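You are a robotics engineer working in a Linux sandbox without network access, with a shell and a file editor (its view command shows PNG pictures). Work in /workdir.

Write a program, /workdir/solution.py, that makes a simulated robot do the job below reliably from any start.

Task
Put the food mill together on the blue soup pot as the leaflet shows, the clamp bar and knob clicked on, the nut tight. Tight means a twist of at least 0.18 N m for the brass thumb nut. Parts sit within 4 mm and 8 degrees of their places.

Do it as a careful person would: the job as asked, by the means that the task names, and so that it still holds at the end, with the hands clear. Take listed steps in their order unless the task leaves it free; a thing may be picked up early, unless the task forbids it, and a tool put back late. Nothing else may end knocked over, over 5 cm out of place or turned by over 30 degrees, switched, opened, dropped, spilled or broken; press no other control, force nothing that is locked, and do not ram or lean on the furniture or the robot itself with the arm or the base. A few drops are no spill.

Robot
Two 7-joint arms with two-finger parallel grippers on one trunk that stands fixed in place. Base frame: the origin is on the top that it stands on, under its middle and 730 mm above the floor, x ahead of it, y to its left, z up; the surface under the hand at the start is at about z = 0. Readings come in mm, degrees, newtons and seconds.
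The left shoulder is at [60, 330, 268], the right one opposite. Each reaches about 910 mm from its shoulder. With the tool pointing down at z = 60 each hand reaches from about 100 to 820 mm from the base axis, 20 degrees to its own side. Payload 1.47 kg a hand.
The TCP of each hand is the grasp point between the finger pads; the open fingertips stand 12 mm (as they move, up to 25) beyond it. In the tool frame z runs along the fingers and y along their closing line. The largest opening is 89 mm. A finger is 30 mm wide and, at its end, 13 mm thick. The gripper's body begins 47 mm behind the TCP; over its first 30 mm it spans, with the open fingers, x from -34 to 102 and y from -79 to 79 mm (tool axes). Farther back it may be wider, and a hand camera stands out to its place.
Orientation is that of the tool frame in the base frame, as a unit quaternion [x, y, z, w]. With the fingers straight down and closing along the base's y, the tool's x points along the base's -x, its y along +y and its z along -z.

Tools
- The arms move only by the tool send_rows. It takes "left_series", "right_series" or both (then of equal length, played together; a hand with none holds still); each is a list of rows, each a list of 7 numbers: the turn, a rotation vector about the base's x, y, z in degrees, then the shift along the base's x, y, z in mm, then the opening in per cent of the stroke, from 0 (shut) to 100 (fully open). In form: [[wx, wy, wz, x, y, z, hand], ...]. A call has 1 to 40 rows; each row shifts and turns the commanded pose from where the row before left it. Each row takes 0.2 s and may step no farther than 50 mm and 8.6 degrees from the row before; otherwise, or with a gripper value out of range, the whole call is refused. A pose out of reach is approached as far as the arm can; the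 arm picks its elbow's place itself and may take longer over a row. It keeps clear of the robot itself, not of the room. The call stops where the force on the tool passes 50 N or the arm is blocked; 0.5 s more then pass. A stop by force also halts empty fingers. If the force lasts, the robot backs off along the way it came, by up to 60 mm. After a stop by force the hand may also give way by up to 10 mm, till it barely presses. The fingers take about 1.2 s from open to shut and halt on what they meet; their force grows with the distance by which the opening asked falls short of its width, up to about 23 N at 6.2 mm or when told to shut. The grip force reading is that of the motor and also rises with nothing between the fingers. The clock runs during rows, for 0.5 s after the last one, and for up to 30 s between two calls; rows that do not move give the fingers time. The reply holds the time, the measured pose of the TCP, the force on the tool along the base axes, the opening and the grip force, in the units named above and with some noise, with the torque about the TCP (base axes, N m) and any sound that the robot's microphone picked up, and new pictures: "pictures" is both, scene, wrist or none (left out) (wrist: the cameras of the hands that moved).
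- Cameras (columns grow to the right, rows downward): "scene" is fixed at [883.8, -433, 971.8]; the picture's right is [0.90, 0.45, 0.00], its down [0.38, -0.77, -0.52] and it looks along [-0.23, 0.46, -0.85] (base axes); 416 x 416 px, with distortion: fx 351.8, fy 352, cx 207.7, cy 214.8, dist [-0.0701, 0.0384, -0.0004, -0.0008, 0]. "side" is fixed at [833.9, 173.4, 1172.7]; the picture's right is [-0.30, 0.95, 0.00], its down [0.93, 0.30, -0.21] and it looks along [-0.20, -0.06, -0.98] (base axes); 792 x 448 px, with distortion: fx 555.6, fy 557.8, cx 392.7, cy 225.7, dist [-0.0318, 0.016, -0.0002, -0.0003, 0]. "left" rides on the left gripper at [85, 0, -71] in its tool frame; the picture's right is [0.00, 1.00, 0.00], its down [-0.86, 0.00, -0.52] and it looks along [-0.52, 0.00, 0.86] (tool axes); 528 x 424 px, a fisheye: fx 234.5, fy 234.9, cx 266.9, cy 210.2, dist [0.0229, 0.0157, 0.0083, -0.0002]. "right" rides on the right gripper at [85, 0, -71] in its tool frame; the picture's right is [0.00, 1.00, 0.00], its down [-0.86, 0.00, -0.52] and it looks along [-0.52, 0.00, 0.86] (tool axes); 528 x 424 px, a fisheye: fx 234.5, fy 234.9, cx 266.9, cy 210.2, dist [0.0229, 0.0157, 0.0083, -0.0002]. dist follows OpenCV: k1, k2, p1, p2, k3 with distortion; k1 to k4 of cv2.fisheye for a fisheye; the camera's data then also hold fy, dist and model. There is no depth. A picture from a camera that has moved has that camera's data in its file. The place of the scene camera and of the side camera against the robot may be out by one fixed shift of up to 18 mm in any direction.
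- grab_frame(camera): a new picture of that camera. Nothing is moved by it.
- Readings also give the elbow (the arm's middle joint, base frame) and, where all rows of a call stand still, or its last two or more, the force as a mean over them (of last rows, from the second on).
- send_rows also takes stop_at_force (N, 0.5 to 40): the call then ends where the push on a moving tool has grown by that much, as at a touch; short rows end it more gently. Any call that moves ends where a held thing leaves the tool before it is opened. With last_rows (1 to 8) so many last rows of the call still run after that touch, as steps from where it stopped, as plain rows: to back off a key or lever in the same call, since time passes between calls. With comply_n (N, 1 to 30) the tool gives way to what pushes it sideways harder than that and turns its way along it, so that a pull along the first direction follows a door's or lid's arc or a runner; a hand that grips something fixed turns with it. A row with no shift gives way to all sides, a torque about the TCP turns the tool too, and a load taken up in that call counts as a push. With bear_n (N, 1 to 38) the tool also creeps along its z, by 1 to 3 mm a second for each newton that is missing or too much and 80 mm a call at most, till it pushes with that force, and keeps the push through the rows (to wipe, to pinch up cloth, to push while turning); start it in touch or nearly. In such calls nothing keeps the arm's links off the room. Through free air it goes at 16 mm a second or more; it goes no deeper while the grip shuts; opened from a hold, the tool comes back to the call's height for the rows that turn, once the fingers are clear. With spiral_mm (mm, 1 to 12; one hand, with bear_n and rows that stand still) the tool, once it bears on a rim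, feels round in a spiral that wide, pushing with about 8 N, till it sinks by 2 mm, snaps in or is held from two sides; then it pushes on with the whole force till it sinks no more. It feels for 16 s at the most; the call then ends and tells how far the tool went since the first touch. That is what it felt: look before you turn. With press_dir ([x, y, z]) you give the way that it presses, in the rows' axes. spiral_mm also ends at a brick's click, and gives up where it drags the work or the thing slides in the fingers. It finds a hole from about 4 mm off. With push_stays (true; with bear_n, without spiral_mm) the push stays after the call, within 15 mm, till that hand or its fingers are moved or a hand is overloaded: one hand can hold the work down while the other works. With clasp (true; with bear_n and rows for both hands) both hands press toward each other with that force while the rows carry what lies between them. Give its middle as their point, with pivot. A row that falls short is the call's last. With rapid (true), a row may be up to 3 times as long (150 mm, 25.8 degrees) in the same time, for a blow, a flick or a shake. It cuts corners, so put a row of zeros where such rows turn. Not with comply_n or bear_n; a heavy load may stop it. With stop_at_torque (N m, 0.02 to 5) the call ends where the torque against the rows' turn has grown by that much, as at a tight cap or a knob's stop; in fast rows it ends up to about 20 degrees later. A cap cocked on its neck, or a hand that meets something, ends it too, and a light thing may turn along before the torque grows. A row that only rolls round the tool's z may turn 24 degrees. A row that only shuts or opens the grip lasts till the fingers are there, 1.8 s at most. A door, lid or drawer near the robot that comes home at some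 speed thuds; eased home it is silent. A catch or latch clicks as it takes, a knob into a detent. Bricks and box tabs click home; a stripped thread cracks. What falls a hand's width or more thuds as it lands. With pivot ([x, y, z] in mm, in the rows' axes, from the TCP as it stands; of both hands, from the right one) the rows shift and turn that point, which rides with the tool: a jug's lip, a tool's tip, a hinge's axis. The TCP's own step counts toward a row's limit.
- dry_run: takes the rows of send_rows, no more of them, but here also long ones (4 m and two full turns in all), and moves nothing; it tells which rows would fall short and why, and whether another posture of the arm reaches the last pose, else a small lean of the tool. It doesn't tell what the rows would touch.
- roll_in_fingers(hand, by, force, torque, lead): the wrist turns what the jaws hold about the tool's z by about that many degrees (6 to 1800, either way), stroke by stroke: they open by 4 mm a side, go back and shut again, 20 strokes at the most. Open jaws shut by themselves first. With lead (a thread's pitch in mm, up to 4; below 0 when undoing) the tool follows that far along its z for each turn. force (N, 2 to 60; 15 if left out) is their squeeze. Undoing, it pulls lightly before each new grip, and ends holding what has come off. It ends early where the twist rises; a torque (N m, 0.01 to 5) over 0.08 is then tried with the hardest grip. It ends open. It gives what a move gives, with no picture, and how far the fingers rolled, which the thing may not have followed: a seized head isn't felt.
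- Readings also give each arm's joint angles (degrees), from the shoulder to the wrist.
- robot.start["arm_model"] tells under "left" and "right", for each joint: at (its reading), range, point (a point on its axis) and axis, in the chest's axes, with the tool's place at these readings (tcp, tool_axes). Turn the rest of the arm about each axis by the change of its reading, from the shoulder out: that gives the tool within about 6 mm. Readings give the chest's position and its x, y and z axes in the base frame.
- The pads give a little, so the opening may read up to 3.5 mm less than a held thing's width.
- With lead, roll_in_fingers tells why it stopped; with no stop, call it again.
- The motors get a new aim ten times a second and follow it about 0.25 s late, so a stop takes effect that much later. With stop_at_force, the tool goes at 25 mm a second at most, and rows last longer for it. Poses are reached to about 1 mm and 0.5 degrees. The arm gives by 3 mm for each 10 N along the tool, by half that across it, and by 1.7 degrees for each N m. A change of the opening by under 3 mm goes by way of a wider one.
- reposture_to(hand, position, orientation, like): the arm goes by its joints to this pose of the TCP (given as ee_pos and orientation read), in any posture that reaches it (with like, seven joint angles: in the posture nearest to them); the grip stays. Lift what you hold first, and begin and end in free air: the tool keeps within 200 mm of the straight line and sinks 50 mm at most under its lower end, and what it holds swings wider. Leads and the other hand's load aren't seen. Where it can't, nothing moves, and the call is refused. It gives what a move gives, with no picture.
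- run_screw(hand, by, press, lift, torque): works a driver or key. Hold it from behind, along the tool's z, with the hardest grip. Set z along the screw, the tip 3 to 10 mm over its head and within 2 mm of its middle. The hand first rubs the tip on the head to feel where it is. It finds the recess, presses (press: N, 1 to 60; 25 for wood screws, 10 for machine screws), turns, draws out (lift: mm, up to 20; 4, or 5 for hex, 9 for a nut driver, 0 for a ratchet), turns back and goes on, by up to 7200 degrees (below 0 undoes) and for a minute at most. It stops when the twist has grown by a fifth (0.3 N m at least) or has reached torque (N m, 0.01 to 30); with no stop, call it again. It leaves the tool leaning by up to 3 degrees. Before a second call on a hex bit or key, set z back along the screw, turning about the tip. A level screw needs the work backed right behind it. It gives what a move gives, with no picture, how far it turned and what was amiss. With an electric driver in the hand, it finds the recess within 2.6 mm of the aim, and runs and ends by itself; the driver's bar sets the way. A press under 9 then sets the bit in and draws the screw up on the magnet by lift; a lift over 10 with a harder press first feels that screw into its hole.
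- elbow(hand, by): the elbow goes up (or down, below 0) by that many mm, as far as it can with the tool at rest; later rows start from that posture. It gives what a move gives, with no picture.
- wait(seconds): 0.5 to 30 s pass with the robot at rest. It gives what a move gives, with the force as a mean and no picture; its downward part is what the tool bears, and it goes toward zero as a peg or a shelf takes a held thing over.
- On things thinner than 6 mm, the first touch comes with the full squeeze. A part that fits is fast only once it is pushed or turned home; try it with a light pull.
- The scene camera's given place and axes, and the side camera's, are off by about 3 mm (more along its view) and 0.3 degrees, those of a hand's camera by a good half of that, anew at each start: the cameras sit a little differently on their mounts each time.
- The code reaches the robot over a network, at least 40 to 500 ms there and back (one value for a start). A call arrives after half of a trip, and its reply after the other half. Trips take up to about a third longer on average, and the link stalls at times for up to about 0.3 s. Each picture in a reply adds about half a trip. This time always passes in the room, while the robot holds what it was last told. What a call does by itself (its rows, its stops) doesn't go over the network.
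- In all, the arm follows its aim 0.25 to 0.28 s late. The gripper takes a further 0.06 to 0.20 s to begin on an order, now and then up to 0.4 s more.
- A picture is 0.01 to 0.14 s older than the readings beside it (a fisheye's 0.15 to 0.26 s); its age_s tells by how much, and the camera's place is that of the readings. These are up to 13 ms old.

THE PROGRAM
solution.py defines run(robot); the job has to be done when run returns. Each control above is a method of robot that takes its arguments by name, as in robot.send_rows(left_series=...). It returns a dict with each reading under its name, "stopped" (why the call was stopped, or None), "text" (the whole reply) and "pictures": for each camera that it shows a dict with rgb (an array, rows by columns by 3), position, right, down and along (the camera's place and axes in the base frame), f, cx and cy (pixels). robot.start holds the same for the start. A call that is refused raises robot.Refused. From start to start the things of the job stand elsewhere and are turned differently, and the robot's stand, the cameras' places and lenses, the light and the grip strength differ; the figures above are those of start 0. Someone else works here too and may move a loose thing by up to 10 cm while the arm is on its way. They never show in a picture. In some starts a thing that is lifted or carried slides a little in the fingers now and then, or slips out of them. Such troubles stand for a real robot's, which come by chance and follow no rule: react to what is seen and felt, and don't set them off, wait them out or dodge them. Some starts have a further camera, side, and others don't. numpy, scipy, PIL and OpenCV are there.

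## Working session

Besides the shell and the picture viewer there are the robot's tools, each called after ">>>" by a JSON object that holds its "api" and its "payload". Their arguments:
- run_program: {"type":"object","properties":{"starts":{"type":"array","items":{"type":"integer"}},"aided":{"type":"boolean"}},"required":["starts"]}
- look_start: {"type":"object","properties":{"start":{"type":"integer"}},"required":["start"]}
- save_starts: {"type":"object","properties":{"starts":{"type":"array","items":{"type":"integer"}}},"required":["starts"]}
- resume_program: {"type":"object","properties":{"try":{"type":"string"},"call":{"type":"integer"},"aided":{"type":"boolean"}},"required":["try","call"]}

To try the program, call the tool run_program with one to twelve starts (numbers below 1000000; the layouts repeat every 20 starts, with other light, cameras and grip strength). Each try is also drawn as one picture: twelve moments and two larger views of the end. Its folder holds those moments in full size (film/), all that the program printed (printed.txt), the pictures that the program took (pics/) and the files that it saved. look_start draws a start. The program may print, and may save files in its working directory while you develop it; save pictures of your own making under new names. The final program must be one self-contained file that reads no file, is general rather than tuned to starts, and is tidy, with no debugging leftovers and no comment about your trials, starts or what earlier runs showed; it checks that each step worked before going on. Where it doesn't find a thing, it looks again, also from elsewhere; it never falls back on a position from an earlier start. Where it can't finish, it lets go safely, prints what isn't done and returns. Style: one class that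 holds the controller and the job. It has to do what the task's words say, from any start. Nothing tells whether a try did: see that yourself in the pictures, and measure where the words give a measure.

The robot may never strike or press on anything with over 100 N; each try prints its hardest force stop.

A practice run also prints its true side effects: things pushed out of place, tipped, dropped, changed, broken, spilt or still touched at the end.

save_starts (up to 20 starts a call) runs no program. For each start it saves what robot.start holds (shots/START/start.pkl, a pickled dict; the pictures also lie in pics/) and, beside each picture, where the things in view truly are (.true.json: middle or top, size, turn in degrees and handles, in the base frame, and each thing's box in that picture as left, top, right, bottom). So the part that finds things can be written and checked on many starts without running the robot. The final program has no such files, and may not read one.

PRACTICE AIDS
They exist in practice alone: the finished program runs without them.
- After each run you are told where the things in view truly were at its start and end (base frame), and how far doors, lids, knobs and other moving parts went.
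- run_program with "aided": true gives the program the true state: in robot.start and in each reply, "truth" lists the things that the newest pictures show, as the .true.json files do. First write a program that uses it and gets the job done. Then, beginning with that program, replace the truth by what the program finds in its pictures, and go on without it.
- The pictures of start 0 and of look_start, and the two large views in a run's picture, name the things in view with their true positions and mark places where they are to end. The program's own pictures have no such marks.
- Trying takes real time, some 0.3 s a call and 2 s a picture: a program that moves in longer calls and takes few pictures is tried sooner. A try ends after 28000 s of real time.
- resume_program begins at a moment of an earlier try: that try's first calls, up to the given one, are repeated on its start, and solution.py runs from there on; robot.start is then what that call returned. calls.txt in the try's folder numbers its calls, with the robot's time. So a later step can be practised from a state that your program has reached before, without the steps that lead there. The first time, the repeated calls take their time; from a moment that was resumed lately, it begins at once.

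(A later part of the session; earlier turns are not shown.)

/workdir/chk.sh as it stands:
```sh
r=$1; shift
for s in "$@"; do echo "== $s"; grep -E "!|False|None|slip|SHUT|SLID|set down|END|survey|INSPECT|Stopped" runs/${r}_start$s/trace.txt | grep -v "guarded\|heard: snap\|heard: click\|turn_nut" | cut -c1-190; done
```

```bash
cd /workdir; grep -v "guarded\|steer\|blade\|measure paddle\|NUT before" runs/043_start89/trace.txt | sed -n '/The crank is on/,$p' | cut -c1-190 | head -120
```

```text
381s #209 >> The crank is on.
409s #227 search nut 0.65  [ 560.4 -402.6    8.1] y-89.5 t38.1 
409s #227 APPROACH nut right final=True cost 10.6 w26.6 gap 42.6 grip [ 0.  -0.  27.9] pitch 0 goalyaw -75 j [-14  38 -17  95  43  79  36]
421s #234   grip True moved(tool) [0.  0.4 0.1] [-0.5  0.1 -0.4] [0.8, 0.12, 0.77, 0.76] gap 26.7 
421s #234 pick_up True gap 26.7
427s #236    ! heard: thud
427s #236    ! stopped in row 9 (right hand): the held thing left the tool; the commanded pose is now the measured one
427s #237 >> The nut slipped out of the fingers.
431s #239 set down
463s #258 survey (0,)
463s #258   track True [0.43] [0. 0. 0.] 
463s #258 search knob 0.61  [431.5 -22.6   0.1] y-0.0 t0.0 
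463s #258 search nut 0.59  [ 563.7 -193.4   22.4] y77.2 t90.8 
463s #258 search nut 0.59  [ 563.5 -193.4   22.4] y76.3 t90.8 
486s #268 search nut 0.53  [ 562.6 -193.1   17.8] y75.7 t88.6 
486s #268 APPROACH nut left final=True cost 16.7 w26.6 gap 42.6 grip [-17.    0.   15.4] pitch 66 goalyaw -105 j [ 36  45   2  71  26  56 -78]
501s #276   grip True moved(tool) [ 0.3 -0.1  0.4] [ 0.1  0.2 -0. ] [0.76, 0.74, 0.73, 0.74] gap 27.9 
501s #276 pick_up True gap 27.9
519s #285   grip True moved(tool) [ 0.1 -0.1 -0. ] [0.2 0.  0.3] [0.79, 0.27, 0.78, 0.77] gap 27.9 
519s #285   track True [0.38] [0. 0. 0.] 
526s #291 lower True [592.7  22.9 180.6] y-104.8 t0.8 aim [593.9  24.4 185. ] y-105.0 t0.9
534s #297   track True [0.46] [0. 0. 0.] 
534s #297 SITS nut True [0.59, 0.57] [593.   22.8 181.9] y-105.0 t5.6 off [-0.2 -0.9 -3.1] 
534s #297 >> The nut is on.
561s #313 HOLD True right 6.0 gap 7.9 [  9.  16.   4. 126. 105.  58.  37.]
577s #324   track True [0.43] [0. 0. 0.] 
577s #324   measure nut True [0.63] [593.2  22.9 179.7] y-105.2 t1.4 
636s #331 turn_nut 720 None holder F [-0.2, -0.1, 0.6]
649s #341   track True [0.43] [0. 0. 0.] 
649s #341   measure nut True [0.67] [593.   23.8 180. ] y-105.1 t2.5 
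708s #348 turn_nut 720 None holder F [0.5, -0.1, 0.4]
720s #358   track True [0.45] [0. 0. 0.] 
720s #358   measure nut True [0.65] [592.7  22.6 180. ] y-105.2 t1.8 
780s #365 turn_nut 720 None holder F [0.0, 0.5, 0.2]
792s #375   track True [0.45] [0. 0. 0.] 
792s #375   measure nut True [0.64] [592.8  22.2 179.8] y-105.1 t1.9 
852s #382 turn_nut 720 None holder F [-0.3, 0.4, 0.2]
864s #392   track True [0.44] [0. 0. 0.] 
864s #392   measure nut True [0.63] [592.5  23.  180. ] y-105.2 t2.4 
924s #399 turn_nut 720 None holder F [0.5, -0.1, -0.6]
937s #409   track True [0.46] [0. 0. 0.] 
937s #409   measure nut True [0.63] [592.6  22.5 179.9] y-105.1 t1.3 
996s #416 turn_nut 720 None holder F [-0.6, -0.2, -0.2]
1008s #426   track True [0.43] [0. 0. 0.] 
1008s #426   measure nut True [0.63] [592.9  21.7 180.5] y-105.2 t1.1 
1068s #433 turn_nut 720 None holder F [-0.1, 0.5, 0.1]
1080s #443   track True [0.44] [0. 0. 0.] 
1080s #443   measure nut True [0.64] [592.6  22.1 180. ] y-105.1 t1.6 
1140s #450 turn_nut 720 None holder F [0.0, 0.0, 0.4]
1152s #460   track True [0.44] [0. 0. 0.] 
1152s #460   measure nut True [0.65] [592.9  22.6 180.1] y-105.2 t2.2 
1212s #467 turn_nut 720 None holder F [0.0, -0.4, 0.5]
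1224s #477   track True [0.44] [0. 0. 0.] 
1224s #477   measure nut True [0.65] [592.5  22.7 179.8] y-105.2 t2.6 
1284s #484 turn_nut 720 None holder F [0.2, 0.4, 0.2]
1284s #484 NUT done False 
1315s #504   track True [0.42] [0. 0. 0.] 
1315s #504   measure crank True [0.45, 0.16, 0.44] [593.3  23.3 165.4] y-111.3 t3.6 
1315s #504   measure nut True [0.65] [592.4  22.5 180. ] y-105.3 t3.6 
1338s #517 HOLD True right 20.4 gap 8.2 [  6.  31.  -0. 103.  77.  82.  46.]
1354s #528   track True [0.44] [0. 0. 0.] 
1354s #528   measure nut True [0.65] [592.8  22.1 180.3] y-105.2 t3.1 
1413s #535 turn_nut 720 None holder F [0.1, -0.2, 0.4]
1426s #545   track True [0.47] [0. 0. 0.] 
1426s #545   measure nut True [0.66] [593.2  21.4 179.7] y-105.0 t2.2 
1485s #552 turn_nut 720 None holder F [-0.4, -0.5, 0.6]
1498s #562   track True [0.46] [0. 0. 0.] 
1498s #562   measure nut True [0.64] [593.2  20.7 180.2] y-105.1 t2.3 
1558s #569 turn_nut 720 None holder F [0.1, -0.1, -0.5]
1570s #579   track True [0.42] [0. 0. 0.] 
1570s #579   measure nut True [0.67] [593.3  20.6 180.5] y-105.1 t2.3 
1629s #586 turn_nut 720 None holder F [0.4, 1.4, -0.4]
1642s #596   track True [0.45] [0. 0. 0.] 
1642s #596   measure nut True [0.66] [593.4  20.7 180.1] y-105.0 t2.6 
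1701s #603 turn_nut 720 None holder F [0.0, -0.7, 0.1]
1714s #613   track True [0.46] [0. 0. 0.] 
1714s #613   measure nut True [0.63] [592.8  20.4 180. ] y-105.1 t1.7 
1773s #620 turn_nut 720 None holder F [0.7, -0.4, -0.1]
1786s #630   track True [0.46] [0. 0. 0.] 
1786s #630   measure nut True [0.63] [593.5  20.3 180. ] y-105.0 t1.9 
1846s #637 turn_nut 720 None holder F [0.8, -0.1, -0.1]
1859s #647   track True [0.45] [0. 0. 0.] 
1859s #647   measure nut True [0.64] [593.4  20.2 180. ] y-105.1 t2.7 
1918s #654 turn_nut 720 None holder F [0.1, -0.5, 0.2]
1930s #664   track True [0.43] [0. 0. 0.] 
1930s #664   measure nut True [0.64] [593.2  20.3 180.1] y-105.1 t2.7 
1990s #671 turn_nut 720 None holder F [-0.4, 0.8, 0.6]
2003s #681   track True [0.45] [0. 0. 0.] 
2003s #681   measure nut True [0.64] [593.   20.3 180.1] y-105.0 t1.9 
2063s #688 turn_nut 720 None holder F [1.7, -0.4, -0.9]
2063s #688 NUT done False 
2092s #707   track True [0.42] [0. 0. 0.] 
2092s #707   measure crank True [0.46, 0.16, 0.46] [593.8  21.7 166. ] y-113.6 t4.2 
2092s #707   measure nut True [0.63] [592.7  20.7 180. ] y-105.1 t3.2 
2110s #716 HOLD True left 24.2 gap 8.0 [ 60.  43.  -0.  89. -80.  89. -47.]
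2126s #727   track True [0.5] [0. 0. 0.] 
2126s #727   measure nut True [0.64] [593.1  20.2 180.2] y-105.1 t2.2 
2185s #734 turn_nut 720 None holder F [-0.6, 0.4, -0.6]
2198s #744   track True [0.51] [0. 0. 0.] 
2198s #744   measure nut True [0.66] [593.5  20.6 179.6] y-105.1 t1.9 
2258s #751 turn_nut 720 None holder F [-0.3, -0.4, 0.0]
2270s #761   track True [0.5] [0. 0. 0.] 
2270s #761   measure nut True [0.65] [594.3  19.9 179.9] y-105.2 t1.7 
2330s #768 turn_nut 720 None holder F [-0.2, 0.4, 0.1]
2342s #778   track True [0.51] [0. 0. 0.] 
2342s #778   measure nut True [0.66] [593.3  20.3 179.8] y-105.1 t1.9 
2402s #785 turn_nut 720 None holder F [-0.7, 0.6, 0.0]
2414s #795   track True [0.5] [0. 0. 0.] 
2414s #795   measure nut True [0.65] [593.6  20.2 180.3] y-105.1 t1.6 
2474s #802 turn_nut 720 None holder F [-0.6, -1.2, 0.0]
2486s #812   track True [0.51] [0. 0. 0.] 
2486s #812   measure nut True [0.64] [593.9  19.8 180. ] y-105.1 t1.5 
2545s #819 turn_nut 720 None holder F [-0.4, 0.1, 0.2]
2558s #829   track True [0.5] [0. 0. 0.] 
2558s #829   measure nut True [0.67] [593.4  20.5 180. ] y-105.1 t2.0 
2618s #836 turn_nut 720 None holder F [-0.6, -0.1, 0.0]
2630s #846   track True [0.53] [0. 0. 0.] 
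2630s #846   measure nut True [0.64] [593.   20.8 179.6] y-105.1 t1.9 
2690s #853 turn_nut 720 None holder F [-0.9, 0.8, 0.4]
2702s #863   track True [0.51] [0. 0. 0.] 
```

```bash
cd /workdir; sh chk.sh 043 103 90 91 92
```

```text
== 103
17s #12 survey (0,)
135s #60 pick_up False gap 27.9
948s #427 INSPECT [ 2.1 -0.5] [ 2.5 -1. ] 5.1
987s #451 INSPECT [0.3 0.7] [-0.4  0.8] -1.7
994s #454 END ['pot', 'hopper', 'disc', 'paddle', 'spring', 'bar', 'crank', 'nut', 'knob'] cpu 160 elbow-wall 239 j1 -2.0 steps 10
== 90
13s #7 survey (0,)
892s #358    ! stopped in row 1 (left hand): the held thing left the tool; the commanded pose is now the measured one
987s #411 INSPECT [ 1.9 -0.7] [ 2.4 -1.4] 5.5
1029s #435 INSPECT [ 0.  -0.4] [-0.8  0. ] -2.7
1070s #459 INSPECT [ 0.1 -0.3] [0.5 0.3] 0.0
1079s #463 END ['pot', 'hopper', 'disc', 'paddle', 'spring', 'bar', 'crank', 'nut', 'knob'] cpu 144 elbow-wall 196 j1 2.2 steps 6
== 91
21s #14 survey (0,)
243s #112 APPROACH spring None
264s #122 survey (0,)
1041s #452 INSPECT [-3.9 -0.1] [-3.2 -0.4] 3.7
1082s #476 INSPECT [-0.7 -0.3] [ 0.7 -0.7] -2.6
1123s #499 INSPECT [ 0.2 -0.1] [0.6 0.4] 1.6
1136s #506 END ['pot', 'hopper', 'disc', 'paddle', 'spring', 'bar', 'crank', 'nut', 'knob'] cpu 185 elbow-wall 265 j1 -6.2 steps 18
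== 92
26s #15 survey (0,)
992s #406 INSPECT [-1.8  1.3] [-1.6  1.2] 6.7
1036s #430 INSPECT [-0.3  0.2] [ 0.6 -0.7] -0.6
1048s #436 END ['pot', 'hopper', 'disc', 'paddle', 'spring', 'bar', 'crank', 'nut', 'knob'] cpu 151 elbow-wall 263 j1 13.1 steps 21
```

```bash
cd /workdir && ls && wc -l src/* && cat mk.sh ed.py && grep -n "def \|^class " src/e_job.py
```

```text
cal.pkl
cal2.pkl
cal3.pkl
cam.py
chk.sh
debug.py
dev.py
e1.py
e10.py
e11.py
e12.py
e13.py
e14.py
e15.py
e16.py
e17.py
e18.py
e19.py
e2.py
e20.py
e21.py
e22.py
e23.py
e24.py
e25.py
e26.py
e27.py
e28.py
e29.py
e3.py
e30.py
e31.py
e32.py
e33.py
e34.py
e4.py
e5.py
e6.py
e7.py
e8.py
e9.py
ed.py
ev.sh
exp.py
exp1.py
exp10.py
exp11.py
exp12.py
exp13.py
exp14.py
exp15.py
exp16.py
exp2.py
exp3.py
exp4.py
exp5.py
exp6.py
exp7.py
exp8.py
exp9.py
lg.sh
lib0.py
lib1.py
mk.sh
old
pics
runs
sheet.py
shots
solution.py
src
start0
t1.py
t10.py
t11.py
t12.py
t13.py
t14.py
t15.py
t16.py
t17.py
t18.py
t19.py
t2.py
t20.py
t21.py
t22.py
t23.py
t24.py
t25.py
t26.py
t27.py
t28.py
t29.py
t3.py
t30.py
t31.py
t32.py
t33.py
t34.py
t35.py
t36.py
t37.py
t38.py
t39.py
t4.py
t40.py
t41.py
t42.py
t43.py
t44.py
t45.py
t46.py
t47.py
t48.py
t49.py
t5.py
t50.py
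t51.py
t52.py
t53.py
t54.py
t55.py
t56.py
t57.py
t58.py
t59.py
t6.py
t60.py
t61.py
t62.py
t63.py
t64.py
t65.py
t66.py
t67.py
t68.py
t69.py
t7.py
t70.py
t71.py
t72.py
t73.py
t74.py
t75.py
t76.py
t77.py
t8.py
t9.py
v
worlds
   251 src/a_geometry.py
    89 src/b_models.py
   293 src/c_vision.py
   353 src/d_planning.py
  1026 src/e_job.py
  2012 total
cat src/*.py $1 > solution.py
def sub(f,a,b):
    import glob
    f=glob.glob(f'/workdir/src/{f}_*.py')[0]
    s=open(f).read(); assert s.count(a)==1,(f,a,s.count(a)); open(f,'w').write(s.replace(a,b))
15:class FoodMillJob:
18:    def __init__(self, robot):
33:    def tool(self, hand):
38:    def gap(self, hand):
41:    def joints(self, hand):
44:    def bones(self, hand):
47:    def reach(self, hand, point):
50:    def note(self, reply):
57:    def follow(self, paths, step=20, **options):
76:    def move(self, hand, pose, step=20, **options):
79:    def set_gap(self, hand, gap):
83:    def steer_elbow(self, hand, poses):
95:    def outline(self, hand):
103:    def travel(self, hand, goal, raised=False, onward=()):
133:    def park(self, hand):
141:    def from_above(self, point, yaw):
151:    def shots(self, hands):
155:    def view_of(self, hand, picture, tool, gap):
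158:    def look(self, hand):
164:    def look_from(self, hand, *poses):
176:    def calibrate(self, shots):
183:    def survey(self, nearer=0):
200:    def look_over(self, place, height=235):
209:    def beside(self, hand, tool, offset):
213:        def cost(share):
221:    def things(self, *without):
225:    def heights(self, *without):
228:    def on_counter(self, points, margin):
232:    def map_counter(self, views):
234:        def match(name, window, floor=0):
258:    def search(self, name, views, around=None, floor=4):
266:        def free(points):
269:        def plausible(pose):
291:    def settle_spring(self, pose, views, others):
304:    def take_stock(self, views):
314:    def find(self, name):
335:    def track(self, views):
357:    def off_centre(self, name):
360:    def centred(self, within):
363:    def follow_pot(self):
368:    def measure(self, name, views):
385:    def measure_blade(self, views):
394:    def seat(self, name, yaw):
400:    def bar_seat(self):
404:    def yaws(self, name):
412:    def nearest_seat(self, name, pose):
415:    def in_place(self, name):
420:    def goals(self, name):
441:    def resting_places(self, name):
451:        def cost(at):
462:    def best_move(self, name, pose, goals, rise, hands=HANDS, heights=None):
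469:    def plan(self, name, hands=HANDS, direct=False, rough=False):
494:    def approach(self, name):
517:    def holds(self):
520:    def held_pose(self):
523:    def measure_grip(self, view):
534:        def best(slips):
548:    def close_at(self, hand, grasp, gap):
566:    def pick_up(self, plan):
582:    def leave_edge(self):
588:    def let_go(self, hand, gap, by=50):
595:    def set_down(self, goal):
606:    def release(self):
619:    def aim(self):
653:    def lower(self, stations):
673:    def press(self, hand, catches):
679:    def fit_on(self):
701:    def sits_right(self, name, views):
715:    def attempt(self, name):
730:    def secure(self):
747:    def graspable(self, name, heights):
751:    def pull(self):
758:    def draw_near(self):
773:    def shut_in(self, name):
779:    def make_room(self):
790:    def slide_mill(self, step):
807:    def make_way(self, name):
824:    def bring_back(self):
831:    def put_on(self, name):
851:    def hold_crank(self, plan):
862:    def ease_crank(self):
867:    def free_crank(self):
871:    def reach_nut(self, hand, grasp, roll=0):
879:    def turn_nut(self, hand, grasp, by):
893:    def screw_down(self, plan):
915:    def tighten(self):
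935:    def inspect(self):
950:    def true_up(self):
973:    def build(self):
998:    def finish(self):
1013:    def run(self):
1025:def run(robot):
```

```bash
cd /workdir && sed -n 1,520p src/e_job.py
```

```text
# ------------------------------------------------------------------------------------------ job

FLAT, FREE, STANDING = (8, 8, 0.01, 0.01, 0.01, 3), (6, 6, 6, 12, 12, 12), (2, 2, 2, 0.01, 0.01, 3)
FAINT, GLIMPSED, SEEN, PLAIN = 0.2, 0.25, 0.35, 0.5
SURVEY = (((570, 130), (470, -400)), ((470, 290), (570, -230)), ((570, 450), (470, -60)))
PRESS_SPOTS = {"bar": ((38, 0, 15.6), (-38, 0, 15.6)), "knob": ((0, 0, 38),)}
NUT_SEAT = shift(z=14.2)
LEEWAY = {"hopper": 9, "bar": 5, "knob": 5, "spring": 33}
TWIST, LEAST_TWIST, THREAD, STROKE, NUT_DOWN, FORK = 0.35, 0.25, 1.0, 165, 181.5, 12
POT_PLAY, SHAFT_PLAY, EASY_REACH = 4.5, 1.5, 645


class FoodMillJob:
    """Drives the two arms and builds the mill. A step that can't be done raises RuntimeError."""

    def __init__(self, robot):
        self.robot, self.reading = robot, robot.start
        self.arms = {hand: arm_of(robot.start, hand) for hand in HANDS}
        self.aims = {hand: self.tool(hand) for hand in HANDS}
        self.opening = dict.fromkeys(HANDS, 100.0)
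        self.catches = 0
        self.mounts, self.chromas = {}, {}
        self.counter, self.wall, self.fixtures = None, math.inf, []
        self.poses, self.false_sightings, self.failed_grasps, self.slip_places = {}, [], [], []
        self.hopper_costs, self.pot_place = [], None
        self.load, self.crank_holder = None, None
        self.built, self.nut_tight = [], False

    # ---- the arms

    def tool(self, hand):
        pose = shift(*self.reading[f"{hand}_ee_pos"])
        pose[:3, :3] = Rotation.from_quat(self.reading[f"{hand}_orientation"]).as_matrix()
        return pose

    def gap(self, hand):
        return self.reading[f"{hand}_finger_gap"]

    def joints(self, hand):
        return np.array(self.reading[f"{hand}_joint angles"])

    def bones(self, hand):
        return skeleton(self.arms[hand], self.joints(hand)).bones

    def reach(self, hand, point):
        return math.dist(self.arms[hand].shoulder[:2], point[:2])

    def note(self, reply):
        """Keep a reply's readings, and count the catches heard to snap in or pop out; tells whether the call ran to its end."""
        self.reading = reply
        heard = " ".join(re.findall(r"heard: (.*)", reply["text"]))
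        self.catches += len(re.findall("snap|click", heard)) - heard.count("pop")
        return not reply["stopped"]

    def follow(self, paths, step=20, **options):
        """Move hands through their lists of poses; tells whether they got to the end.

        The joints stop a little off their aim at random, so only half of a small miss is made good by the next move.
        """
        series = {hand: rows_through([self.aims[hand], *poses], step) for hand, poses in paths.items()}
        count = max(1, *map(len, series.values()))
        series = {f"{hand}_series": [[*row, self.opening[hand]] for row in rows + [[0] * 6] * (count - len(rows))]
                  for hand, rows in series.items()}
        done = all(self.note(self.robot.send_rows(**{key: rows[i:i + 40] for key, rows in series.items()}, **options))
                   for i in range(0, count, 40))
        for hand, poses in paths.items():
            tool = self.tool(hand)
            if not done or apart(tool, [self.aims[hand], *poses][-1]) > 3.5:
                self.aims[hand] = tool
            elif poses:
                self.aims[hand] = midway(poses[-1], tool)
        return done

    def move(self, hand, pose, step=20, **options):
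        return self.follow({hand: [pose]}, step, **options)

    def set_gap(self, hand, gap):
        self.opening[hand] = float(min(100, gap / 0.89))
        self.follow({hand: []})

    def steer_elbow(self, hand, poses):
        """With the tool at rest, swing an elbow to where the arm gets through the coming poses clear of everything."""
        aim = self.aims[hand]
        steps = elbow_swing(self.arms[hand], self.joints(hand), [aim, *poses], self.heights(), self.bones(OTHER[hand]))
        with contextlib.suppress(self.robot.Refused):
            for angles in steps:
                done = self.note(self.robot.reposture_to(hand=hand, position=aim[:3, 3].tolist(), like=angles.tolist(),
                                                         orientation=Rotation.from_matrix(aim[:3, :3]).as_quat().tolist()))
                self.aims[hand] = self.tool(hand)
                if not done:
                    return

    def outline(self, hand):
        """Points of the gripper and its load in the tool's frame."""
        gap = 2 * round(max(self.gap(hand), self.opening[hand] * 0.89) / 2)
        points = [gripper(gap, gap).skin]
        if self.load and self.load.hand == hand:
            points.append(carry(inverse(self.load.grip), thinned(MODELS[self.load.name].skin, 600)))
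        return np.vstack(points)

    def travel(self, hand, goal, raised=False, onward=()):
        """Go to a pose over everything in the way; with raised, end as far above it as that takes.

        The elbow is steered to suit a short advance from there, and the onward poses after that.
        """
        arm, points, step = self.arms[hand], self.outline(hand), 20 if self.load else 32
        heights, onward = widened(terrain(self.fixtures + self.things()), 16) + 14, [goal @ shift(z=50), *onward]
        if raised:
            goal = drawn_in(arm, cleared(arm, goal, points, heights))
        if apart(self.tool(hand), goal) > 130:
            heights = np.maximum(heights, terrain(self.things(*self.built)).max() + 14)
            if self.crank_holder:
                holder = np.vstack([self.bones(OTHER[hand]), carry(self.tool(OTHER[hand]), between(Z * -132, Z * -72, 20))])
                heights = np.maximum(heights, widened(terrain([(SimpleNamespace(skin=holder), shift(z=110))]), 80))
        for _ in range(2):
            poses = route(arm, self.aims[hand], arm.side * self.joints(hand)[6], goal, points, heights, step)
            legs = np.array_split(poses, math.ceil(len(poses) * step / 180))
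            for leg in legs:
                self.steer_elbow(hand, [*leg[::-2][::-1], *(onward if leg is legs[-1] else ())])
                before = self.aims[hand]
                if not self.follow({hand: list(leg)}, 1.4 * step):
                    break
            else:
                return
            if self.load and not self.holds():
                return
            self.move(hand, before, 12)
            heights = widened(heights, 10) + 30
        raise RuntimeError(f"the {hand} arm's way is blocked")

    def park(self, hand):
        """Take a hand to its own side of the counter."""
        side = HANDS[hand]
        home = level((420, self.counter[1, 3] + 420 * side, 340), 90 * side) @ DOWN
        if apart(self.tool(hand), home) > 20:
            self.opening[hand] = 100.0
            self.travel(hand, home)

    def from_above(self, point, yaw):
        """The hand and the pose that best come straight down to a point, closing across a yaw; the other hand makes way."""
        heights = self.heights()
        hand, pose = min(((hand, level(point, yaw + half) @ DOWN) for hand in HANDS for half in (0, 180)),
                         key=lambda way: min(strain(self.arms[way[0]], way[1], 0, heights), 50) + self.reach(way[0], point) / 100)
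        self.park(OTHER[hand])
        return hand, pose

    # ---- the cameras

    def shots(self, hands):
        self.follow({hand: [] for hand in hands}, pictures="wrist")
        return [(hand, self.reading["pictures"][hand], self.tool(hand), self.gap(hand)) for hand in hands]

    def view_of(self, hand, picture, tool, gap):
        return add_colours(make_view(picture, tool, self.mounts[hand], gap), self.chromas[hand])

    def look(self, hand):
        view = self.view_of(*self.shots([hand])[0])
        if self.crank_holder:
            view.covers.append((gripper(FORK, FORK), self.tool(self.crank_holder)))
        return view

    def look_from(self, hand, *poses):
        """Views from these poses, each swung about the point before the fingers as far as the arm needs."""
        views, arm, heights = [], self.arms[hand], self.heights()
        for pose in poses:
            point = carry(pose, Z * 70)
            swung = {angle: shift(*point) @ turn(unit(np.cross(Z, arm.shoulder - point)) * angle) @ shift(*-point) @ pose
                     for angle in (0, 8, 16, 26, 38, -10, -20, -32)}
            angle = min(swung, key=lambda angle: min(strain(arm, swung[angle], 0, heights), 50) + abs(angle) / 5)
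            self.travel(hand, swung[angle], raised=True)
            views.append(self.look(hand))
        return views

    def calibrate(self, shots):
        for hand in HANDS:
            own = [shot[1:] for shot in shots if shot[0] == hand]
            self.mounts[hand] = find_mount([picture for picture, _, _ in own])
            self.chromas[hand] = counter_chroma([make_view(picture, tool, self.mounts[hand], gap)
                                                 for picture, tool, gap in own])

    def survey(self, nearer=0):
        """Views of the whole counter from both hands, from places that are nearer to the robot by so much."""
        if self.counter is not None:
            for hand in HANDS:
                self.park(hand)
        shots = self.shots(HANDS)
        for places in SURVEY:
            goals = {hand: level((x - nearer, y, 290 + nearer / 3), 90 * side) @ DOWN
                     for (hand, side), (x, y) in zip(HANDS.items(), places)}
            for hand, goal in goals.items():
                self.steer_elbow(hand, [midway(self.aims[hand], goal), goal])
            self.follow({hand: [goal] for hand, goal in goals.items()}, 48)
            shots += self.shots(HANDS)
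        if not self.mounts:
            self.calibrate(shots)
        return [self.view_of(*shot) for shot in shots]

    def look_over(self, place, height=235):
        """Views down on a place from three sides."""
        over = np.r_[place[:2, 3], height]
        hand = min(HANDS, key=lambda hand: self.reach(hand, over))
        self.park(OTHER[hand])
        self.opening[hand] = 100.0
        return self.look_from(hand, *[level(over, heading(over - self.arms[hand].shoulder) + yaw) @ DOWN @ shift(-25)
                                      for yaw in (75, 180, 285)])

    def beside(self, hand, tool, offset):
        """The tool pose moved along its closing line, to the side that suits the arm."""
        heights = self.heights()

        def cost(share):
            pose = tool @ shift(y=offset * share)
            return (min(strain(self.arms[hand], pose, 0, heights), 50) + apart(pose, self.tool(hand)) / 300
                    - min(headroom(heights, carry(pose, self.outline(hand))), 20) / 10 - 30 * abs(share))
        return tool @ shift(y=offset * min((1, -1, 0.5, -0.5, 0), key=cost))

    # ---- what is where

    def things(self, *without):
        held = self.load.name if self.load else None
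        return [(MODELS[name], pose) for name, pose in self.poses.items() if name != held and name not in without]

    def heights(self, *without):
        return terrain(self.fixtures + self.things(*without), self.wall)

    def on_counter(self, points, margin):
        x, y, _ = carry(inverse(self.counter), points).T
        return (x < -margin) & (abs(y) < 603 - margin)

    def map_counter(self, views):
        """Find the counter, the leaflet and the boards; tells whether all were there."""
        def match(name, window, floor=0):
            model = MODELS[name]
            return refine(model, guesses(model, views, window, floor, self.fixtures[:1], 5), views, FLAT, self.fixtures[:1])

        self.fixtures = []
        counter, score = match("counter", ((420, 640), (-300, 300)))
        if score < GLIMPSED:
            return False
        front, middle = counter[:2, 3]
        for name, window, floor in (("leaflet", ((60, 380), (-400, 450)), 2.3),
                                    ("board", ((200, front), (middle, middle + 600)), 0),
                                    ("board", ((200, front), (middle - 600, middle)), 0)):
            pose, score = match(name, window, floor)
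            if score < GLIMPSED:
                return False
            self.fixtures.append((MODELS[name], pose))
        ways = [board @ turn(Z * yaw) for _, board in self.fixtures[1:] for yaw in (0, 180)]
        self.fixtures.append((MODELS["fittings"], refine(MODELS["fittings"], ways, views, (1, 1, 0.1, 0.01, 0.01, 0.1))[0]))
        self.counter, self.wall = counter, middle + 585
        leaflet = carry(self.fixtures[0][1], MODELS["leaflet"].points)
        for arm in self.arms.values():
            arm.wall, arm.ridge = self.wall, leaflet[leaflet[:, 2] > 190]
        return True

    def search(self, name, views, around=None, floor=4):
        """Look for a thing that lies at a floor's height, near a point or all over the counter; gives its pose and score."""
        model, others = MODELS[name], self.fixtures[:1] + self.things(name)
        front, middle = self.counter[:2, 3]
        window = ((150, front + 20), (middle - 603, middle + 603)) if around is None else window_around(around)
        false = [(model, pose) for other, pose in self.false_sightings if other == name][:-1]
        taken = terrain([(thing, shift(z=20) @ pose) for thing, pose in self.things(name, *self.built) + false])

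        def free(points):
            return self.on_counter(points, -5) & (taken[cells(points)] == 0)

        def plausible(pose):
            skin = carry(pose, model.skin)
            if self.built and np.linalg.norm(skin.mean(axis=0)[:2] - self.poses["pot"][:2, 3]) < 85 and skin[:, 2].min() > 24:
                return skin[:, 2].min() < 190 and looks_like(name, pose, views, others)
            return free(skin).mean() > 0.55 and -9 < skin[:, 2].min() < 24

        poses = guesses(model, views, window, floor, others, 10, free) + ([self.poses[name]] if name in self.poses else [])
        if floor > 50:
            poses.append(self.seat(name, self.yaws(name)[0]))
        pose, score = refine(model, poses, views, FREE, others, plausible)
        if score and name == "knob":
            other_way = refine(model, [pose @ END_FOR_END[name]], views, FREE, others, plausible)
            pose, score = other_way if other_way[1] > score else (pose, score)
        if score and name == "spring":
            pose = self.settle_spring(pose if tilt_of(pose) < 90 else pose @ END_FOR_END[name], views, others)
        elif score and tilt_of(pose) < 14:
            upright, upright_score = refine(model, [levelled(pose, model.middle)], views, STANDING, others)
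            pose = upright if upright_score > 0.93 * score else pose
        if score and name == "nut" and angle_between(pose[:3, 2], self.poses.get(name, pose)[:3, 2]) > 120:
            pose = pose @ END_FOR_END[name]
        return pose, score

    def settle_spring(self, pose, views, others):
        """The coils mislead a free fit: fit a spring that is near enough to it as standing or lying flat on its floor."""
        model, tilt = MODELS["spring"], 90 * round(tilt_of(pose) / 90)
        middle = carry(pose, model.middle)
        flat = level(middle, heading(pose[:3, 2])) @ turn(Y * tilt) @ shift(*-model.middle)
        floor = terrain(self.fixtures)[cells(middle[None])][0]
        sink = carry(flat, model.skin)[:, 2].min() - floor + (0.5 if tilt else 0)
        if abs(tilt_of(pose) - tilt) > 16 or sink > 6:
            return pose
        sight = views[-1].eye - middle
        flat = shift(*(-sink / sight[2] * sight)) @ flat
        return fit_edges(model, flat, views, (2, 2, 0.1, 0.01, 0.01, 3), (3, 2, 2), others)[0]

    def take_stock(self, views):
        """Find all that isn't built yet on the counter; gives the scores."""
        scores = {}
        for name in ("pot", "hopper", "disc", "paddle", "bar", "knob", "nut", "crank", "spring"):
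            if name not in self.built:
                pose, scores[name] = self.search(name, views)
                if scores[name] > GLIMPSED:
                    self.poses[name] = level((*pose[:2, 3], 0)) if name == "pot" else pose
        return scores

    def find(self, name):
        """Look where a thing fell, over the counter and into the mill, again and from elsewhere, until it is found."""
        for nearer in (0, 120, -90):
            if name in self.poses:
                return
            places = [(place, 4) for place in self.slip_places[-1:]]
            views = [view for place, _ in places for view in self.look_over(shift(-nearer / 2) @ place)] + self.survey(nearer)
            if self.built:
                self.track(views)
            best = max(self.take_stock(views)[name], GLIMPSED)
            if self.built and best < 0.55:
                views += self.look_over(self.poses["pot"])
                self.track(views)
                places += [(self.poses["pot"], floor) for floor in (4, 76, 92, 144)]
            for place, floor in places:
                pose, score = self.search(name, views, place[:3, 3], floor)
                if score > best:
                    self.poses[name], best = pose, score
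        if name not in self.poses:
            raise RuntimeError(f"the {name} is nowhere to be seen")

    def track(self, views):
        """Bring the poses of the mill as built so far up to date; tells whether it was found.

        The hopper hides the pot, which is taken to stay put where the hopper has only slid a little.
        """
        large = [name for name in self.built if name in ("hopper", "bar")] or ["pot"]
        model, known, pot = MODELS[large[0]], self.poses[large[0]], self.poses["pot"]
        motion, score = fit_together([(MODELS[name], self.poses[name]) for name in large], views,
                                     (4, 4, 0.3, 0.05, 0.05, 3), (10, 5, 3, 2))
        pose = motion @ known
        if score < GLIMPSED:
            window = window_around(carry(known, model.middle))
            pose, score = refine(model, guesses(model, views, window, known[2, 3], (), 5), views, FLAT)
            if score < GLIMPSED:
                return False
        motion = footprint(pose) @ inverse(footprint(known))
        for name in self.built:
            self.poses[name] = motion @ self.poses[name]
        if "hopper" in self.built and apart(pot, self.poses["pot"]) < 9:
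            self.poses["pot"] = pot
        return True

    def off_centre(self, name):
        return (self.poses[name] - self.poses["pot"])[:3, 3] * (1, 1, 0)

    def centred(self, within):
        return all(np.linalg.norm(self.off_centre(name)) < within for name in ("hopper", "crank"))

    def follow_pot(self):
        """A hopper that has slid by more than its play in the pot has dragged the pot along."""
        slid = self.off_centre("hopper")
        self.poses["pot"] = shift(*unit(slid) * max(np.linalg.norm(slid) - POT_PLAY, 0)) @ self.poses["pot"]

    def measure(self, name, views):
        """Measure closely how a part that is built in stands; the crank is of one piece with a tight nut."""
        piece = {name: shift(), "nut": NUT_SEAT} if name == "crank" and self.nut_tight else {name: shift()}
        lean = {"paddle": 0.8, "crank": 0.3 if self.nut_tight else 3, "nut": 2}.get(name, 0.3)
        spread, fits = (1.5, 1.5, 3 if name == "nut" else 0.7, lean, lean, 0.1 if name == "paddle" else 3), []
        for yaw in (0, 6, -6) if name == "crank" else (0,):
            start = levelled(self.poses[name], MODELS[name].middle) @ turn(Z * yaw)
            motion, score = fit_together([(MODELS[each], start @ seat) for each, seat in piece.items()], views, spread,
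                                         (5, 3, 2, 2), self.things(*piece))
            fits.append((motion @ start, score))
        pose, score = max(fits, key=lambda fit: fit[1])
        if score > GLIMPSED:
            self.poses.update({each: pose @ seat for each, seat in piece.items()})
            if name == "paddle":
                self.measure_blade(views)
        return score > GLIMPSED

    def measure_blade(self, views):
        """The paddle is nearly round, so its yaw is taken from the two ends of its blade."""
        paddle = self.poses["paddle"]
        fits = [fit_edges(BLADE_ENDS, paddle @ turn(Z * yaw), views, (0.3, 0.3, 0.3, 0.1, 0.1, 3), (3, 2, 2),
                          self.things(), paddle) for yaw in range(-12, 13, 3)]
        pose, score = max(fits, key=lambda fit: fit[1] - askew(fit[0], paddle) / 100)
        if score > GLIMPSED:
            self.poses["paddle"] = paddle @ turn(Z * wrap(yaw_of(pose) - yaw_of(paddle)))

    def seat(self, name, yaw):
        """Where a part belongs on the mill, turned to a yaw."""
        pose = self.poses[PARTS[name].base] @ PARTS[name].seat
        pose[2, 3] = seat_height(name)
        return pose @ turn(Z * (yaw - yaw_of(pose)))

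    def bar_seat(self):
        """The bar goes on over the paddle's shaft, but clicks onto the middle of the hopper."""
        return (*self.poses["hopper"][:2, 3], seat_height("bar"))

    def yaws(self, name):
        """The yaws that the leaflet allows a part."""
        if name == "bar":
            return [yaw_of(self.poses["hopper"]) + half for half in (0, 180)]
        if name == "paddle":
            return [yaw_of(self.poses["hopper"]) - 90]
        return [yaw_of(self.poses["paddle"])] if name == "crank" else AROUND

    def nearest_seat(self, name, pose):
        return self.seat(name, min(self.yaws(name), key=lambda yaw: abs(wrap(yaw - yaw_of(pose)))))

    def in_place(self, name):
        error = inverse(self.nearest_seat(name, self.poses[name])) @ self.poses[name]
        return (math.hypot(*error[:2, 3]) < 5 and abs(error[2, 3]) < (8 if name == "spring" else 3.5) and tilt_of(error) < 7
                and (name in ROUND or name == "hopper" or abs(yaw_of(error)) < 7))

    def goals(self, name):
        """The poses in which a part may be let go on the mill, each with a cost.

        The hopper's yaw has to suit the tightening of the nut, and keep its handle away from over the other parts.
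        """
        seats = [self.seat(name, yaw) for yaw in self.yaws(name)]
        if name == "spring":
            return [(drop / 8, seat @ shift(z=drop)) for drop in (12, 26, 40) for seat in seats]
        if name != "hopper":
            return [(0, seat) for seat in seats]
        if not self.hopper_costs:
            heights = terrain(self.fixtures, self.wall)
            wide = widened(heights, 30)
            waiting = np.array([carry(pose, model.middle)[:2] for model, pose in self.things("pot", name)]).reshape(-1, 2)
            for seat in seats:
                handle = carry(seat, MODELS[name].patch)
                cost = 2 * plan_tightening(seat @ shift(z=93.7) @ turn(Z * -90), self.arms, heights, wide).cost
                cost += np.sum(np.maximum(75 - cdist(waiting, handle[:, :2]).min(axis=1), 0) ** 2) / 100
                self.hopper_costs.append(cost if headroom(wide, handle) > 10 else math.inf)
        return list(zip(self.hopper_costs, seats))

    def resting_places(self, name):
        """Flat places in easy reach and away from tall things, where a part may be put down for a new grasp."""
        heights, model = self.heights(name), MODELS[name]
        square = np.ones((2 * int((np.linalg.norm(model.skin[:, :2], axis=1).max() + 25) / CELL) + 1,) * 2, np.uint8)
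        high, low = cv2.dilate(heights, square), cv2.erode(heights, square)
        grid = np.stack(np.meshgrid(np.arange(360, 680, 20.0), np.arange(-400, 500, 20.0), 0), axis=-1).reshape(-1, 3)
        grid[:, 2] = high[cells(grid)]
        free = [at for at in grid[(grid[:, 2] < 10) & (grid[:, 2] - low[cells(grid)] < 1)] if self.on_counter(at, 70)]
        room = CELL * cv2.distanceTransform((heights < 50).astype(np.uint8), cv2.DIST_L2, 3)

        def cost(at):
            return abs(min(self.reach(hand, at) for hand in HANDS) - 470) - 2 * min(room[cells(at[None])][0], 200)

        places = []
        for at in sorted(free, key=cost):
            if len(places) < 4 and all(np.linalg.norm(at - other) > 120 for other in places):
                places.append(at)
        return [[level(at, yaw) for yaw in AROUND[::3]] for at in places]

    # ---- picking a part up

    def best_move(self, name, pose, goals, rise, hands=HANDS, heights=None):
        arms = {hand: (self.arms[hand], self.tool(hand)) for hand in hands}
        heights = self.heights(name) if heights is None else heights
        poses = [pose, pose @ END_FOR_END[name]] if name == "spring" else [pose]
        return min((plan_move(name, squared(name, pose), goals, rise, arms, heights, self.failed_grasps) for pose in poses),
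                   key=lambda plan: plan.cost)

    def plan(self, name, hands=HANDS, direct=False, rough=False):
        """A grasp that takes a part to its place on the mill or, unless direct, to where it can be grasped better; or None.

        That is upright if it can be, else halfway up (the bar and the crank tip over onto their feet from there),
        else as it lies now. A part whose turn hasn't come is only laid elsewhere. With rough, only the arms' reach counts.
        """
        due = list(PARTS).index(name) < len(self.built)
        pose, goals, rise = self.poses[name], self.goals(name) if due else [], max(PARTS[name].gates[0], 50)
        move_to = functools.partial(self.best_move, name, pose, hands=hands, heights=self.heights(name) - 500 * rough)
        plan = move_to(goals, rise)
        final = plan.cost < math.inf
        if not final and not direct:
            places = self.resting_places(name)
            lying, *halfway = [shift(z=0.5) @ marks(MODELS[name], rest)[0]
                               for rest in [squared(name, pose), *HALFWAY_UP.get(name, ())]]
            for rests in (UPRIGHT, [rest for rest in halfway if tilt_of(rest) < tilt_of(pose) - 45]):
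                if plan.cost == math.inf:
                    plan = move_to([(rank, at @ rest) for rank, place in enumerate(places) for at in place for rest in rests], 50)
            for place in places:
                turns = [at @ lying for at in place]
                if plan.cost == math.inf and move_to([(0, at) for at in turns], 50).cost < math.inf:
                    plan = move_to([(self.best_move(name, at, goals, rise).cost if due else 0, at) for at in turns], 50)
        plan.final = final
        return plan if plan.cost < math.inf else None

    def approach(self, name):
        """Look at a part closely from two places over it; gives the grasp for it as it truly lies, or None."""
        plan, lookers = self.plan(name) or self.plan(name, rough=True), set()
        for _ in range(3):
            if not plan:
                raise RuntimeError(f"there is no way to grasp the {name}")
            hand, grasp, model = plan.hand, plan.pose @ plan.grip, MODELS[name]
            self.park(OTHER[hand])
            self.opening[hand] = 100.0
            views = self.look_from(hand, self.beside(hand, grasp @ shift(z=-90), 70), grasp @ shift(z=-55))
            expected = carry(self.poses[name], model.middle)
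            pose, score = self.search(name, views, expected, max(4, carry(self.poses[name], model.skin)[:, 2].min() - 8))
            moved = np.linalg.norm(carry(pose, model.middle) - expected) if score else math.inf
            if score < (GLIMPSED if moved < 10 else SEEN):
                self.false_sightings.append((name, self.poses.pop(name)))
                return None
            self.poses[name] = grounded(model, pose, self.fixtures[1:3])
            lookers.add(hand)
            plan = self.plan(name, [hand], direct=len(lookers) == 1) or self.plan(name)
            if plan and plan.hand == hand and moved < 25:
                return plan
        return None

    def holds(self):
        return abs(self.gap(self.load.hand) - self.load.width) < 4

    def held_pose(self):
```

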